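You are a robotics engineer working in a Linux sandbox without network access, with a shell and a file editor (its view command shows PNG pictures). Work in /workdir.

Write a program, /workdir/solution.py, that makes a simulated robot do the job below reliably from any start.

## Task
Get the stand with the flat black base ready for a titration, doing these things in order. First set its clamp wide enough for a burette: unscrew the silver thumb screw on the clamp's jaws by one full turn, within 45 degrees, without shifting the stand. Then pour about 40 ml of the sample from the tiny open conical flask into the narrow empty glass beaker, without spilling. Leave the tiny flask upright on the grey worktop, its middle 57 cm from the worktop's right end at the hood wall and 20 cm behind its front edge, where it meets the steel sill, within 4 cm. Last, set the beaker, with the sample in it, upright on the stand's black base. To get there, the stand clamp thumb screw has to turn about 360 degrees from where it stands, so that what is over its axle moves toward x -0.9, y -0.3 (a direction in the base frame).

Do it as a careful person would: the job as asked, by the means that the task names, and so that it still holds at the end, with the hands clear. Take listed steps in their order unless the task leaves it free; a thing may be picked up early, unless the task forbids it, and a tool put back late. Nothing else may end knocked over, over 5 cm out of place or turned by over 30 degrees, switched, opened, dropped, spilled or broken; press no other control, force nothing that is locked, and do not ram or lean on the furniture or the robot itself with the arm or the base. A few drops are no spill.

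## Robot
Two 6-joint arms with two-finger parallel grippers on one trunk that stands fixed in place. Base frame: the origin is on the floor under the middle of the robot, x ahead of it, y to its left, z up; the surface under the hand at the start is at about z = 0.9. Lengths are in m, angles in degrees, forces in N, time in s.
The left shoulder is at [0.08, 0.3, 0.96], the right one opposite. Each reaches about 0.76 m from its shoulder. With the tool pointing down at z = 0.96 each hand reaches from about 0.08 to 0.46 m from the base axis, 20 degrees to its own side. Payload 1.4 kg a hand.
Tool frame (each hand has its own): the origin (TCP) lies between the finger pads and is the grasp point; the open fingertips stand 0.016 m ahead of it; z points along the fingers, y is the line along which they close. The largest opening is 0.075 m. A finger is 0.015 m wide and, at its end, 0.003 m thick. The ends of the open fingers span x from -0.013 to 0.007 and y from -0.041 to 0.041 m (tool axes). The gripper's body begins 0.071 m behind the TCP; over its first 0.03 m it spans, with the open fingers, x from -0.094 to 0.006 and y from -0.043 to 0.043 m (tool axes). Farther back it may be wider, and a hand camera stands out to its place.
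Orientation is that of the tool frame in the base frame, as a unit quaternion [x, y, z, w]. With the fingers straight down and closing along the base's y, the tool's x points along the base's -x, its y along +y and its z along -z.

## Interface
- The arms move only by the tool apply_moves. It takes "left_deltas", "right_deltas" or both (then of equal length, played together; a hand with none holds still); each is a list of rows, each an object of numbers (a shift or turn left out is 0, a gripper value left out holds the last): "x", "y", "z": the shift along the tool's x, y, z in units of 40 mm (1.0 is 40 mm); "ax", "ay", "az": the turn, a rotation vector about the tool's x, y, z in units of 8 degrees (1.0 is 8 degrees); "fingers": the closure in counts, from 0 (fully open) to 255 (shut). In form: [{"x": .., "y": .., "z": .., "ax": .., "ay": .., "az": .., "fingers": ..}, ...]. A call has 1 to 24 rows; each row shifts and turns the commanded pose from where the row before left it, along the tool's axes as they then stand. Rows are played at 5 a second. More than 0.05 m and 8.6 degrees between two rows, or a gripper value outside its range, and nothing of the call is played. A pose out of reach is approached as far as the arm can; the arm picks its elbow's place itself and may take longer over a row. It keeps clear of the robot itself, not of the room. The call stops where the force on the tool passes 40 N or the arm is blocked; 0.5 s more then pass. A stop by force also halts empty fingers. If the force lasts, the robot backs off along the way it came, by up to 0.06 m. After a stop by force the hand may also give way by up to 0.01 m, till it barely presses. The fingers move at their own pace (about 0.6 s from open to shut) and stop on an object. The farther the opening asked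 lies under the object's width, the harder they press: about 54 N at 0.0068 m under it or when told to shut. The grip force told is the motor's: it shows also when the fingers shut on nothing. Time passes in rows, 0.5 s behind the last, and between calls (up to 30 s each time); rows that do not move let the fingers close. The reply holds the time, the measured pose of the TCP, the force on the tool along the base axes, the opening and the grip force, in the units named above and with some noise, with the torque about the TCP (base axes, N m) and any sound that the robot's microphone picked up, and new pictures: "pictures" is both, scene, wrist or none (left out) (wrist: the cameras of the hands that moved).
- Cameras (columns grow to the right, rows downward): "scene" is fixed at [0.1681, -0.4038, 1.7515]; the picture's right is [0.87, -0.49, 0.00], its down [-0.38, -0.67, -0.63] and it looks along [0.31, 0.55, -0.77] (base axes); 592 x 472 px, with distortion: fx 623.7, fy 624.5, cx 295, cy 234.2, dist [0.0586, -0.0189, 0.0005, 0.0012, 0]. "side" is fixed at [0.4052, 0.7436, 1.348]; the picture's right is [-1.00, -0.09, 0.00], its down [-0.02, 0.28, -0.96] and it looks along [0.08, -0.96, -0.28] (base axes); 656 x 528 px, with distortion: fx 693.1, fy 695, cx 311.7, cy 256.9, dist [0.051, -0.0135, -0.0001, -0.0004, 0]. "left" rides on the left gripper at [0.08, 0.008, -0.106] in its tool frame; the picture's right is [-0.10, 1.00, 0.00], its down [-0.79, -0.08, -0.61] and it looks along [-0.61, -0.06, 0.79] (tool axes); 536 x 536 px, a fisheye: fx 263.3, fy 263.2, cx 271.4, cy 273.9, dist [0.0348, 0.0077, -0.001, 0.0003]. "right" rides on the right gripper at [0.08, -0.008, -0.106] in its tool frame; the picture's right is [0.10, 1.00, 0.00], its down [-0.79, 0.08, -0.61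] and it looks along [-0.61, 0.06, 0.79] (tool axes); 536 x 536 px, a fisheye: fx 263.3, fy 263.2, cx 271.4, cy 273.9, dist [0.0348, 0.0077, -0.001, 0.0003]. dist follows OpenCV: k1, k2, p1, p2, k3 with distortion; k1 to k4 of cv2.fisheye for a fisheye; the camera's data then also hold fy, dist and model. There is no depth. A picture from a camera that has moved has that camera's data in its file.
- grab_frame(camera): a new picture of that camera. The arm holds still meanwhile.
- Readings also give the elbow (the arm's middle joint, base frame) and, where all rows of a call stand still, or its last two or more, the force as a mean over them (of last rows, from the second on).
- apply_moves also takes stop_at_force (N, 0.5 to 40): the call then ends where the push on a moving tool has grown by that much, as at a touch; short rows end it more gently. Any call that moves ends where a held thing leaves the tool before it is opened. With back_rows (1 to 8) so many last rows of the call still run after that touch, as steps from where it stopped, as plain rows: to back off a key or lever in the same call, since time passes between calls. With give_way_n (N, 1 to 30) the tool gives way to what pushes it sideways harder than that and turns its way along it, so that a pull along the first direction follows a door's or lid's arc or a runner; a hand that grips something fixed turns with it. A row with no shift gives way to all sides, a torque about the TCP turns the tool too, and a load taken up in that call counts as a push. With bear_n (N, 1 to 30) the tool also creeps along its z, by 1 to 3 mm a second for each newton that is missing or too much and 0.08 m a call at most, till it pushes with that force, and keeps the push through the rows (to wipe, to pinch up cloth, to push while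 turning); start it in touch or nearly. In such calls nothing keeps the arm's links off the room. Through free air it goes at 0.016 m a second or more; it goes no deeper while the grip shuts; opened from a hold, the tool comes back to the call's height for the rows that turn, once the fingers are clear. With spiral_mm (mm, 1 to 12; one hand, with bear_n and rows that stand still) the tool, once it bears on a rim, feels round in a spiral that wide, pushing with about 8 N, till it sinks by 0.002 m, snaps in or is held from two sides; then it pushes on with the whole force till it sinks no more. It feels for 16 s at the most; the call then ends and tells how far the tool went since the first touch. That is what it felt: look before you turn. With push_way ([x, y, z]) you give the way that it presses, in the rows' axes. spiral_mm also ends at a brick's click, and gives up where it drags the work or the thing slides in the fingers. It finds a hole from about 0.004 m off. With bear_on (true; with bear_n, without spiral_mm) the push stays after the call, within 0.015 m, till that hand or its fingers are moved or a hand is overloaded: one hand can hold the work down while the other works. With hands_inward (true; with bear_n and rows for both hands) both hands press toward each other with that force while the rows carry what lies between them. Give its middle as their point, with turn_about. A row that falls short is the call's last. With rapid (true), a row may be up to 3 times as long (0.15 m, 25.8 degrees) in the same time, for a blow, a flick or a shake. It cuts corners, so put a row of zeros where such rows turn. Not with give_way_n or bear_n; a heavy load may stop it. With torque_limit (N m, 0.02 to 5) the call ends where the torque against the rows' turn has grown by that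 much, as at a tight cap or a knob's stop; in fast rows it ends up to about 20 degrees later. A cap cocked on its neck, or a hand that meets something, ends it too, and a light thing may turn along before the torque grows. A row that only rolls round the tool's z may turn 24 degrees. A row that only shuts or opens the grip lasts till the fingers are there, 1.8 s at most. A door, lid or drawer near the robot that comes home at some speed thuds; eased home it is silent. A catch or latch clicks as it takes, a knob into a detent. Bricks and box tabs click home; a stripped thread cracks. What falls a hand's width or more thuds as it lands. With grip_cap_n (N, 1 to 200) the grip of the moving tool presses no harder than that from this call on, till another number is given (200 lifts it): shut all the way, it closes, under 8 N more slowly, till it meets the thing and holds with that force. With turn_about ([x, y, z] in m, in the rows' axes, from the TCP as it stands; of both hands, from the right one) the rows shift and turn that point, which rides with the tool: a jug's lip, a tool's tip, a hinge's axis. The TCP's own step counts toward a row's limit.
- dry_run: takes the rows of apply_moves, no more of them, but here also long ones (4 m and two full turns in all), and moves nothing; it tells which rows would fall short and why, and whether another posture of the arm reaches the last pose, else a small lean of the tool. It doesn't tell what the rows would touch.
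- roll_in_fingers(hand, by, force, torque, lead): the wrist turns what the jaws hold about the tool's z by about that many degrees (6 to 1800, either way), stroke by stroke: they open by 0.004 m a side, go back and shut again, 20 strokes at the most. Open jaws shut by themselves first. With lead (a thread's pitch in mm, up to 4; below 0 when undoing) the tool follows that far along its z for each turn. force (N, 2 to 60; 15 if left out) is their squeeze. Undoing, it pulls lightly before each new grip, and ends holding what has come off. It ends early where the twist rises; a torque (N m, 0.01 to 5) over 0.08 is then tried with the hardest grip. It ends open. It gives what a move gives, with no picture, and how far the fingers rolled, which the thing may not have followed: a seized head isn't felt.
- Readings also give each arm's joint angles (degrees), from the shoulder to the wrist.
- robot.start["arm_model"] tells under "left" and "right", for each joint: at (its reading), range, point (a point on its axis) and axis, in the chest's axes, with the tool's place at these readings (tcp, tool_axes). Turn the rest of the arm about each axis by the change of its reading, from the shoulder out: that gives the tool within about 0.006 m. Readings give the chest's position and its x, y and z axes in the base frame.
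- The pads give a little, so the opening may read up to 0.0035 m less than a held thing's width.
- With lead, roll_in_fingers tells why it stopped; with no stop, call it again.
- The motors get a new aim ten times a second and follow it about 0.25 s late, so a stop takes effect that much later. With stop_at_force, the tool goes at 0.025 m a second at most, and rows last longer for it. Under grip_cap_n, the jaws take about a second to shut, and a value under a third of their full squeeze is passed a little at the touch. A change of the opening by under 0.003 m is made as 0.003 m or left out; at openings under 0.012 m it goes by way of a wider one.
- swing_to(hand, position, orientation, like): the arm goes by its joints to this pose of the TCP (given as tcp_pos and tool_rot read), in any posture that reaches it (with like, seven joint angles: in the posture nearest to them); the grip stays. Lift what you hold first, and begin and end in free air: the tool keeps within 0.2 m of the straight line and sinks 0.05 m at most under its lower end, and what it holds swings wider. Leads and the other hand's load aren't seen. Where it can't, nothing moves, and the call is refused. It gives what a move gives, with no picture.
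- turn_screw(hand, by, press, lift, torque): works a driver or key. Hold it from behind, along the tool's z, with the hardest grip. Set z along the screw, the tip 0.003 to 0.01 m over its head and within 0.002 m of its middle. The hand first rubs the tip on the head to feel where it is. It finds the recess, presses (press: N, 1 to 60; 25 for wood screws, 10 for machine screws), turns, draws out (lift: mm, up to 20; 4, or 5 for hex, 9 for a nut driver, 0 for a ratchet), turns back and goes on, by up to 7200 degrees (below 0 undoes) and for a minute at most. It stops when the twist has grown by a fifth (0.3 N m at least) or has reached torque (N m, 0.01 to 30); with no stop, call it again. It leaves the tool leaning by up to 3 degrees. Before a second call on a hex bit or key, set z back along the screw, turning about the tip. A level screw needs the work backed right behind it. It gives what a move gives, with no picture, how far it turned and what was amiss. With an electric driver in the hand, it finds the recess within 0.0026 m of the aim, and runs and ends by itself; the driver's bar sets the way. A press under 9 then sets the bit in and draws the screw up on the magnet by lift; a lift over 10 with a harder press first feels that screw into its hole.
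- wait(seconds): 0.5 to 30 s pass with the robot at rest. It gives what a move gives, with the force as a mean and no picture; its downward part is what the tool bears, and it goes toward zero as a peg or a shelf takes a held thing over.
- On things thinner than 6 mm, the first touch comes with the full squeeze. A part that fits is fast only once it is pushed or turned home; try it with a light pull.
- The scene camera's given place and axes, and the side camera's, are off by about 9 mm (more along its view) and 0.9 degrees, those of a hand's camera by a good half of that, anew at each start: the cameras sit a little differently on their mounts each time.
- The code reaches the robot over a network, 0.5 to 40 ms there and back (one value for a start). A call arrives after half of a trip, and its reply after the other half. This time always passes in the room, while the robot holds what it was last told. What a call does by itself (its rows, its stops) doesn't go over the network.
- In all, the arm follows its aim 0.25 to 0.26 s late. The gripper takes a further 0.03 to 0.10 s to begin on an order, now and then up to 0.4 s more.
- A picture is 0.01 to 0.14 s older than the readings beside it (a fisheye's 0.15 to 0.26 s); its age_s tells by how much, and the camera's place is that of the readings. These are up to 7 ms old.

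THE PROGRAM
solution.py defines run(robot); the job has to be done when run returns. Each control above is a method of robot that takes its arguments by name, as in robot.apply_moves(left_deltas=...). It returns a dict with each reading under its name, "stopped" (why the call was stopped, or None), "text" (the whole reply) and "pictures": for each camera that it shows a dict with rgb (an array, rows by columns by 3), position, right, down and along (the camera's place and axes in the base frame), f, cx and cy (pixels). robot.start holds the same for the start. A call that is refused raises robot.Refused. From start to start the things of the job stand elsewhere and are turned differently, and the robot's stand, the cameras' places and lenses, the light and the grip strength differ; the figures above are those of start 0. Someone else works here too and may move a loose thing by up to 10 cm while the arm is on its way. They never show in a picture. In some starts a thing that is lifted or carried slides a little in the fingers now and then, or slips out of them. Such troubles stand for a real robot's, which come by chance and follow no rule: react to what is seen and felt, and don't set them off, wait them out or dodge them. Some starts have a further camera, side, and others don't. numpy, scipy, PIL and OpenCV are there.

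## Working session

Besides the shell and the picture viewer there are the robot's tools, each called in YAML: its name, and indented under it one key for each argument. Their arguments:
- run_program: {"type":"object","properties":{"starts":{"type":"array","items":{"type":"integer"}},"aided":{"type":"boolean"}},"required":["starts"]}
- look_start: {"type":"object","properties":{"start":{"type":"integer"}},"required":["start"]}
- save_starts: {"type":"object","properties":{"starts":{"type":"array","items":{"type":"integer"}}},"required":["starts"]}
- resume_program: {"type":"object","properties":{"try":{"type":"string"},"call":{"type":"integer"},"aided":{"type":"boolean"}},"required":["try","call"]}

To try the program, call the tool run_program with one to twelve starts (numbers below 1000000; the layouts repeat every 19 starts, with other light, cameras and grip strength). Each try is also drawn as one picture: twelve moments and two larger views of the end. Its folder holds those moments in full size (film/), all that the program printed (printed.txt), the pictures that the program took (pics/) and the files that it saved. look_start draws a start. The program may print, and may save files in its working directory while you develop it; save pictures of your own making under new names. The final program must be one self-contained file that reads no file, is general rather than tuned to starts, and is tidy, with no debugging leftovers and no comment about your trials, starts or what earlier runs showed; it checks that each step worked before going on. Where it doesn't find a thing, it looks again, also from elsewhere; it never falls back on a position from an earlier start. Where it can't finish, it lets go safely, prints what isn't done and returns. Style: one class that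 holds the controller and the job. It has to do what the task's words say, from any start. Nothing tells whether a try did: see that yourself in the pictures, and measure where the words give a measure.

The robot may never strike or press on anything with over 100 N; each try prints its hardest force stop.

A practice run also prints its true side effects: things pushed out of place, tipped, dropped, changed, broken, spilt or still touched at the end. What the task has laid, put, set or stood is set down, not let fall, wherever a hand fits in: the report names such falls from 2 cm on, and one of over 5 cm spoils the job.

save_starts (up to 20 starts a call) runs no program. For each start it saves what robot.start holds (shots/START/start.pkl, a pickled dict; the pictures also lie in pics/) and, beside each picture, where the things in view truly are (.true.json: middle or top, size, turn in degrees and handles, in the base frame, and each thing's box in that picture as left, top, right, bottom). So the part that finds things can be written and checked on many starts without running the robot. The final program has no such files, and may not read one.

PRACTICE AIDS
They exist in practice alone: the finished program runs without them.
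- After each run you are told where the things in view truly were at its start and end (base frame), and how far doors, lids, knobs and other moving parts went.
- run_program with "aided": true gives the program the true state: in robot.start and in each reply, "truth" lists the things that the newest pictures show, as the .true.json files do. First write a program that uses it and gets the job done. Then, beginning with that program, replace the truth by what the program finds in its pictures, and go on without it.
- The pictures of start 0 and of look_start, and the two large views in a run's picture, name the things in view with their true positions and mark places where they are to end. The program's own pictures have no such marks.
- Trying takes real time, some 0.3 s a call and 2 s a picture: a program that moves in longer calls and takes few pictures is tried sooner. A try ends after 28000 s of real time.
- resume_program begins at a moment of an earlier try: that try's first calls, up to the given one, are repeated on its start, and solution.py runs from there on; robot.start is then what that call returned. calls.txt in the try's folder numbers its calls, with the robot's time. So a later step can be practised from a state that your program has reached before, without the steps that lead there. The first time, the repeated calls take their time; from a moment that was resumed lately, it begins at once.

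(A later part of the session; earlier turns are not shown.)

```bash
cd /workdir; sed -n 850,1270p solution.py
```

```text
        else:
            start = max(angle, angles[0])
            swing, room, narrowest = start - angle, angles[-1] - start, 0.0

        def pose_after(sweep, back=0.0):
            return self.stroke_pose(start, back, sweep) if by_ends else self.stroke_pose(start + sweep, back)

        self.approach("right", pose_after(0, 0.025)[0], *pose_after(0), within=0.003)
        held, gone = self.grip("right", WING_FORCE, narrowest) > narrowest + 0.0015, 0.0
        if held:
            whole = np.clip(wanted - swing, 1, room)
            sweeps = whole * eased(1.5 + whole / 20)
            self.follow("right", [pose_after(sweep) for sweep in sweeps], torque_limit=0.6)
            axes = self.pose("right")[1]
            gone = max(sweeps, key=lambda sweep: np.trace(pose_after(sweep)[1].T @ axes))
            self.call("wait", seconds=1.0)
        self.set_opening("right", WING_OPENING)
        self.move("right", *pose_after(gone, 0.025), speed=0.035)
        return swing * held, swing + gone

    def turn_wing(self):
        """Turns the screw stroke by stroke, and counts its turn by the wing's angle in the pictures."""
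        first = angle = self.survey_screw()
        for _ in range(MOST_STROKES):
            if angle - first > FULL_TURN - 20:
                break
            least, most = self.make_stroke(angle, first + FULL_TURN - angle)
            likely = angle + (least + most) / 2
            _, seen, score = self.locate_wing(self.view_screw(0.025), 0.003)
            if score < 0.4 or not max(most - 20, 10) < nearest_half_turn(seen, likely) - angle < most + 20:
                seen = self.survey_screw()
            before, angle = angle, nearest_half_turn(seen, likely)
            if abs(angle - before) < 10:
                self.deeper = min(self.deeper + 0.002, 0.004)
        if abs(angle - first - FULL_TURN) > 40:
            raise Trouble(f"the thumb screw has turned by {angle - first:.0f} degrees")

    def unscrew_clamp(self):
        self.expect_screw()
        try:
            self.turn_wing()
            self.done.add(UNSCREW)
        finally:
            self.leave_screw()

    # ---- Seeing the glassware

    @staticmethod
    def glass_outline(glass, eye):
        """The silhouette and the rings of a glass, seen from the eye; all in the glass's own axes."""
        corners, ways = along_line(glass.profile, 0.003)
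        slopes = ways[:, 0] / ways[:, 1]
        cosines = (corners[:, 0] + slopes * (eye[2] - corners[:, 1])) / np.hypot(eye[0], eye[1])
        radii, heights, slopes, cosines = np.array([*corners.T, slopes, cosines])[:, np.abs(cosines) < 1]
        facing, points, ways = np.arctan2(eye[1], eye[0]), [], []
        for side in (1, -1):
            outward = circle(1.0, facing + side * np.arccos(cosines))[0]
            points.append(radii[:, None] * outward + np.outer(heights, Z))
            ways.append(unit(np.cross(outward - np.outer(slopes, Z), eye - points[-1])))
        for radius, height, reach in glass.rings:
            ring, along = circle(radius, facing + np.radians(span(reach, np.degrees(0.003 / radius))))
            points.append(ring + height * Z)
            ways.append(along)
        return np.vstack(points), np.vstack(ways)

    def glass_scores(self, glass, views, centres, shifts, blur):
        """Places round the centres, and how well the pictures show the glass standing at each of them."""
        scores = np.zeros((len(centres), len(shifts)))
        for view in views:
            maps = edge_maps(view, blur)
            last_spot = np.array(maps.shape[:0:-1]) - 1
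            for score, centre in zip(scores, centres):
                points, ways = self.glass_outline(glass, view.p - centre)
                pixels, normals = trace(view, centre + points, ways)
                kinds = np.int32(np.round(np.arctan2(normals[:, 1], normals[:, 0]) * 12 / np.pi)) % 12
                slopes = np.array([project(view, centre + points + 0.001 * axis) - pixels for axis in (X, Y, Z)]) * 1000
                spots = np.clip(pixels + np.tensordot(shifts, slopes, 1) + 1.5, 0, last_spot).astype(int)
                score += maps[kinds, spots[..., 1], spots[..., 0]].mean(1) / len(views)
        return (centres[:, None] + shifts).reshape(-1, 3), scores.ravel()

    def find_glass(self, glass, views, around, reach):
        """The glass's foot within reach of a place, and how well it fits there."""
        centres = self.on_ground(around + grid(span(reach, 0.021), span(reach, 0.021), [0]))
        for shifts, blur in ((grid(span(0.009, 0.003), span(0.009, 0.003), [0]), 1.2),
                             (grid(span(0.004, 0.0005), span(0.004, 0.0005), span(0.005, 0.001)), 0.6)):
            places, scores = self.glass_scores(glass, views, centres, shifts, blur)
            centres = places[scores.argmax()][None]
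        return centres[0], scores.max()

    def sight(self, glass, view):
        """The glass's foot as the picture shows it, if its known place is in view. Raises Mishap where it is gone."""
        known = self.feet[glass.name]
        outline = project(view, known + self.glass_outline(glass, view.p - known)[0])
        shown = np.isfinite(sample(view.grey, outline)).mean()
        if shown < 0.5:
            return known
        shifts = grid(span(0.005, 0.001), span(0.005, 0.001), span(0.002, 0.001))
        places, scores = self.glass_scores(glass, [view], known[None], shifts, 0.6)
        if scores.max() < self.least_likeness * shown:
            self.least_likeness *= 0.85  # so that a glass that merely shows poorly cannot halt the job
            raise Mishap(f"the {glass.name} is not where it was")
        return places[scores.argmax()]

    def note_slide(self, view):
        """Finds the held glass in the picture and notes how far it has slid down between the fingers."""
        (p, R), upright, edges = self.pose("left"), aim(0, self.held.pitch), self.held.hanging
        axes = R @ upright.T
        own = placed(view, (view.p - p - R @ self.hold) @ axes, axes.T @ view.R)
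        places, scores = self.glass_scores(edges, [own], np.outer(np.arange(-6, 2), 0.005 * Z),
                                           grid(span(0.012, 0.002), span(0.006, 0.001), span(0.002, 0.001)), 1.0)
        firm, lower = places[:, 2] > -0.006, places[:, 2] < -0.0105
        if scores[lower].max() > scores[firm].max() + edges.lead:
            self.hold, self.slid = self.hold + places[lower][scores[lower].argmax(), 2] * Z @ upright, True

    def check_glasses(self):
        """Sees to it that the glass at hand and the beaker are where they should be. Gives the picture."""
        view = self.look("left")
        if self.held:
            self.note_slide(view)
        elif self.reached_for is FLASK:
            self.sight(FLASK, view)
        if self.held is not BEAKER:
            self.sight(BEAKER, view)
        return view

    def check_firm(self):
        """Like check_glasses, for moves that need the held glass just where it was gripped."""
        view = self.check_glasses()
        if self.slid:
            raise Mishap(f"the {self.held.name} has slid in the fingers")
        return view

    def view_glassware(self, middle, distance):
        """Pictures of a place on the worktop from three sides, each from as steep and near as there is room."""
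        views = []
        for yaw, steepest in ((-40, 48), (-16, 32), (4, 56)):
            for back, pitch in grid([0, 0.03, 0.06, 0.1], np.arange(steepest, 30, -4)):
                R = aim(yaw, pitch)
                p = middle + 0.04 * Z - R @ [0.05, 0, distance - 0.106] + back * unit([-0.7, 0.4, 0.6])
                way = between(self.pose("left"), (p, R), np.linspace(0.3, 1, 8))
                if self.clearances(way, OPEN).min() > 0.015 and self.reaches("left", way[-1:], spare=10.0):
                    views += self.view_from("left", way[-1:])
                    break
        return views

    def survey_glassware(self):
        """Finds both glasses, from farther off if it must. Gives the pictures."""
        self.set_opening("left", OPEN)
        middle = self.on_ground(np.mean(list(self.feet.values()), 0))
        for distance in (0.22, 0.26, 0.3):
            views = self.view_glassware(middle, distance)
            if len(views) >= 2:
                self.calibrate(views)
                found = {glass.name: self.find_glass(glass, views, middle, 0.21) for glass in (FLASK, BEAKER)}
                if min(score for _, score in found.values()) > 0.16:
                    self.feet = {name: foot for name, (foot, _) in found.items()}
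                    return views
            self.park("left")
        raise Trouble("the flask and the beaker were not both found standing")

    # ---- Handling the glassware

    def clearances(self, poses, opening, apart_from=None):
        """How far the left hand and what it holds keep from all else, at each of the poses."""
        parts = [HAND_BULK] + self.finger_parts(opening)
        if self.held:
            for radius, height, _ in self.held.rings:
                ring = circle(radius, np.arange(12) * np.pi / 6)[0] + height * Z
                parts.append(self.hold + ring @ aim(0, self.held.pitch))
        places, axes = map(np.array, zip(*poses))
        points = places[:, None] + np.vstack(parts) @ axes.transpose(0, 2, 1)
        gaps = np.minimum(self.surroundings.query(points, distance_upper_bound=0.04)[0], 0.04)
        for glass in (FLASK, BEAKER):
            if glass is not self.held and glass is not apart_from:
                x, y, z = np.moveaxis(points - self.feet[glass.name], -1, 0)
                radii = np.interp(z, *glass.profile.T[::-1]) + 0.003
                gaps = np.minimum(gaps, np.maximum(np.hypot(x, y) - radii, z - glass.height))
        return gaps.min(1)

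    def roomiest(self, choices, way_of, cost_of, opening, apart_from=None):
        """The choice whose way the left arm reaches with the most room and the least cost."""
        ways = [way_of(choice) for choice in choices]
        gaps = self.clearances([pose for way in ways for pose in way], opening, apart_from).reshape(len(ways), -1)
        costs = (np.maximum(1 - gaps / 0.035, 0) ** 3).mean(1) + [cost_of(choice) for choice in choices]
        for index in np.argsort(costs):
            if gaps[index].min() > 0.004 and self.reaches("left", ways[index], spare=12.0):
                return choices[index]
        raise Trouble("the left hand has no room at the glassware")

    def glass_pose(self, glass, foot, yaw, out=0.0):
        """The tool's pose that holds the glass at this place, or that share of the way in short of it."""
        R, (back, up) = aim(yaw, glass.pitch), glass.way_in
        hold = self.hold if self.held else glass.in_tool - glass.grip_height * Z @ R
        return foot - R @ hold + out * (up * Z - back * aim(yaw, 0)[:, 2]), R

    def held_place(self):
        """Where the held glass's foot is, and the hand's yaw."""
        p, R = self.pose("left")
        return p + R @ self.hold, np.degrees(np.arctan2(R[1, 2], R[0, 2]))

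    def check_grip(self):
        if abs(self.reading["left_grip_width"] - self.held.width) > 0.009 or "left the tool" in self.reading["text"]:
            name, self.held = self.held.name, None
            raise Mishap(f"the {name} is not between the fingers")

    def bear(self, poses):
        """Takes the held glass through the poses."""
        arrived = self.follow("left", poses)
        self.check_grip()
        if not arrived:
            raise Mishap(f"the arm was stopped with the {self.held.name}")

    def take(self, glass):
        """Grips the glass and lifts it a little. Keeps an eye on the glassware on the way to it."""
        foot = self.feet[glass.name]

        def way_in(yaw):
            before, halfway, there = (self.glass_pose(glass, foot, yaw, out) for out in (1.0, 0.5, 0.0))
            over = np.r_[before[0][:2], foot[2] + 0.17], before[1]
            return [over, *between(over, before, [0.5]), before, halfway, there]

        heading = self.roomiest(np.arange(-60, 21, 5), way_in, lambda yaw: abs(yaw + 20) / 1000, glass.opening, glass)
        above, _, in_front, _, around = way_in(heading)
        self.set_opening("left", glass.opening)
        for pose in (above, in_front):
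            self.move("left", *pose, speed=0.08)
            self.reached_for = glass
            self.check_glasses()
        self.approach("left", in_front[0], *around, within=0.004)
        self.check_glasses()
        self.grip("left", glass.force)
        (p, R), up = self.pose("left"), glass.grip_height * Z
        self.held, self.slid = glass, False
        self.hold = (R.T @ (foot + up - p)) * [1, 0, 1] - up @ aim(0, glass.pitch)
        self.check_grip()
        self.arms["left"].load = glass.weight
        self.bear([self.glass_pose(glass, foot + share * CARRY_HEIGHT * Z, heading) for share in eased(1.2)])
        self.check_firm()

    def carry(self, goal, yaws):
        """Carries the held glass level to the goal, round what is in its way; the hand ends at one of the yaws.

        A route is that last yaw, the way's bulge in x and y, and how early the hand turns."""
        glass, (foot, yaw) = self.held, self.held_place()
        start = np.r_[foot[:2], goal[2], yaw]

        def way(route, shares):
            end = np.r_[goal, route[0]]
            bend = (start + end) / 2 + [route[1], route[2], 0, route[3] * (route[0] - yaw)]
            points = [(1 - s) ** 2 * start + 2 * s * (1 - s) * bend + s * s * end for s in shares]
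            return [self.glass_pose(glass, point[:3], point[3]) for point in points]

        def cost(route):
            return abs(route[0] + 25) / 1000 + np.hypot(*route[1:3]) / 3 + abs(route[3]) / 100

        routes = grid(yaws, span(0.15, 0.05), span(0.15, 0.05), [-0.5, 0, 0.5])
        best = self.roomiest(routes, lambda route: way(route, np.linspace(0.1, 1, 10)), cost, glass.width)
        length = np.linalg.norm(goal - foot) + np.hypot(*best[1:3]) / 2 + abs(best[0] - yaw) / 400
        parts = int(np.ceil(length / 0.07))
        for part in range(parts):
            foot, heading = self.held_place()
            if goal[2] - foot[2] > 0.008:
                self.bear([self.glass_pose(glass, foot + share * (goal - foot) * Z, heading) for share in eased(0.8)])
            self.bear(way(best, (part + eased(0.6 + length / parts / 0.04)) / parts))
            self.check_glasses()

    def set_down(self):
        """Lowers the held glass till something bears it, which shows as the hand lags behind its command."""
        glass, (foot, yaw) = self.held, self.held_place()
        for depth in np.arange(0, 0.07, 0.005):
            self.bear([self.glass_pose(glass, foot - (depth + 0.005 * share) * Z, yaw) for share in eased(0.6)])
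            place = self.held_place()[0]
            lag, over = place[2] - foot[2] + depth + 0.005, place[2] - self.on_ground(place)[2]
            if lag > (0.006 if over < 0.007 else 0.013):
                self.arms["left"].load = 0.0
                self.feet[glass.name] = place
                self.move("left", *self.pose("left"))
                return
        raise Trouble(f"nothing bears the {glass.name}")

    def withdraw(self):
        """Sets down what the left hand holds, opens it and draws it clear of the glassware."""
        if self.held:
            self.set_down()
        glass, self.reached_for, self.held, self.arms["left"].load = self.reached_for, None, None, 0.0
        if glass:
            self.set_opening("left", glass.opening)
            p, R = self.pose("left")
            p = p + glass.way_in[1] * Z - glass.way_in[0] * unit(R[:, 2] * [1, 1, 0])
            self.move("left", p, speed=0.05)
            self.move("left", np.r_[p[:2], max(p[2], self.base[2] + 0.15)], speed=0.08)

    def put(self, goal):
        """Carries the held glass to the goal and leaves it there."""
        yaws = [yaw for yaw in range(-60, 11, 10)
                if self.reaches("left", [self.glass_pose(self.held, goal + 0.09 * Z, yaw, 1.0)], spare=8.0)]
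        self.carry(goal + CARRY_HEIGHT * Z, yaws or [-30])
        self.withdraw()

    # ---- Pouring

    def pour_pose(self, yaws, tilt):
        """The tool's pose that tips the flask sideways and a little forward, with its lip over the beaker.

        The hand keeps the first of the yaws while its camera hangs low, and then swings to the second."""
        yaw = np.interp(tilt, (25, FIRST_TILT), yaws)
        way = aim(yaw - 60, 0)[:, 2]
        tipped = turn(np.cross(Z, way), tilt)
        before, height = (np.interp(tilt, LIP_WAY[:, 0], column) for column in LIP_WAY.T[1:])
        foot = self.feet[BEAKER.name] + height * Z - before * way - tipped @ (FLASK.height * Z + FLASK_LIP * way)
        R = tipped @ aim(yaw, FLASK.pitch)
        return foot - R @ self.hold, R

    def tip(self, yaws, tilt):
        start, self.tilt = self.tilt, tilt
        shares = eased(0.6 + abs(tilt - start) / 15)
        self.bear([self.pour_pose(yaws, start + share * (tilt - start)) for share in shares])

    def read_beaker(self):
        """How many ml the beaker is seen to hold. The liquid's surface shows as a greenish disc."""
        view = self.check_firm()
        foot, heights = self.sight(BEAKER, view), np.arange(0.0, 0.04, 0.00025)
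        bands = np.log(ndimage.gaussian_filter(np.float32(view.rgb), (0.8, 0.8, 0)) + 5)
        tint = np.where(np.isnan(view.grey), np.nan, bands[..., 1] - bands[..., 0])
        near_side = circle(BEAKER_BORE, np.arctan2(*(view.p - foot)[1::-1]) + np.radians(span(55, 1.5)))[0]
        tints = sample(tint, project(view, foot + near_side + heights[:, None, None] * Z))
        steps = 15 * np.nan_to_num(ndimage.gaussian_filter1d(tints, 6, axis=0, order=1)).mean(1)
        steps[np.abs(heights - 0.02) >= 0.013] = 0
        return np.interp(heights[steps.argmax()], *BEAKER_SCALE) if steps.max() > 0.012 else 0.0

    def pour(self):
        """Tips the flask step by step till the beaker shows the dose, and checks that with the flow stopped."""
        yaws = self.roomiest(grid(np.arange(-70, 21, 10), np.arange(-70, -9, 5)),
                             lambda pair: [self.pour_pose(pair, tilt) for tilt in np.linspace(0, LAST_TILT, 10)],
                             lambda pair: abs(pair[0] + 25) / 1000 + abs(pair[1] + 45) / 1000, FLASK.width, BEAKER)
        p, R = self.pour_pose(yaws, 0)
        self.carry(p + R @ self.hold, yaws[:1])
        self.tilt, farthest = 0.0, FIRST_TILT
        try:
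            for tilt in (DRY_TILT / 2, DRY_TILT):
                self.check_firm()
                self.tip(yaws, tilt)
            self.poured = min(self.poured, self.read_beaker())
            while self.poured < DOSE - 6 and farthest < LAST_TILT:
                while self.poured < DOSE and farthest < LAST_TILT:
                    farthest += np.clip((DOSE + 2 - self.poured) / 5, 0.7, 3 if farthest < 85 else 2)
                    self.tip(yaws, farthest)
                    self.call("wait", seconds=4.0 if self.poured else 2.0)
                    self.poured = self.read_beaker()
                self.tip(yaws, DRY_TILT)
                self.call("wait", seconds=1.0)
                self.poured = self.read_beaker()
        finally:
            if self.held:
                self.tip(yaws, 0)
        if self.poured < DOSE - 10:
            raise Trouble(f"the beaker shows only {self.poured:.0f} ml")
        self.done.add(POUR)

    # ---- The job

    def next_step(self, spare_place):
        """Looks at the glassware and does the first step that is due. Tells whether all of them hold."""
        if not self.stand_shows(self.survey_glassware(), 0.35):
            self.survey()
        flask, beaker = self.feet[FLASK.name], self.feet[BEAKER.name]
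        flask_goal, beaker_goal = self.corner + FLASK_FROM_CORNER, self.on_stand(BEAKER_ON_BASE)
        if POUR not in self.done or np.linalg.norm(flask - flask_goal) > 0.02:
            self.done.discard(PLACE_FLASK)
            if np.linalg.norm(beaker - flask_goal) < 0.08:
                self.take(BEAKER)
                self.put(spare_place)
                return False
            self.take(FLASK)
            if POUR not in self.done:
                self.pour()
            self.put(flask_goal)
            return False
        self.done.add(PLACE_FLASK)
        if np.linalg.norm(beaker - beaker_goal) > 0.018:
            self.take(BEAKER)
            self.put(beaker_goal)
            return False
        self.done.add(PLACE_BEAKER)
        return True

    def serve_sample(self):
        """Pours the sample and places both glasses; after a mishap it looks again and goes on."""
        beside_stand = self.on_ground(self.base[:3] + 0.1 * Y)
        views = [view for view in self.views if view.hand == "left"][-len(SURVEY):]
        self.feet = {glass.name: self.find_glass(glass, views, beside_stand, 0.23)[0] for glass in (FLASK, BEAKER)}
        spare_place = self.on_ground(self.feet[BEAKER.name])
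        for _ in range(12):
            try:
                self.withdraw()
                if self.next_step(spare_place):
                    return
            except Mishap as mishap:
                print(f"Beginning the step anew, since {mishap}.")
        raise Trouble("the glassware does not stay in the fingers or at its place")

    def attempt(self, *steps):
        """Does the steps in their order, till one of them fails."""
        try:
            for step in steps:
                step()
        except (Trouble, self.robot.Refused) as trouble:
            print(f"Stopping, since {trouble}.")

    def work(self):
        self.attempt(self.survey, self.unscrew_clamp, self.serve_sample)
        self.attempt(self.withdraw, lambda: self.park("left"))
        undone = [step for step in STEPS if step not in self.done]
        print(f"Not done: {', '.join(undone)}." if undone else f"Done; the beaker shows about {self.poured:.0f} ml.")


def run(robot):
    TitrationSetup(robot).work()
```

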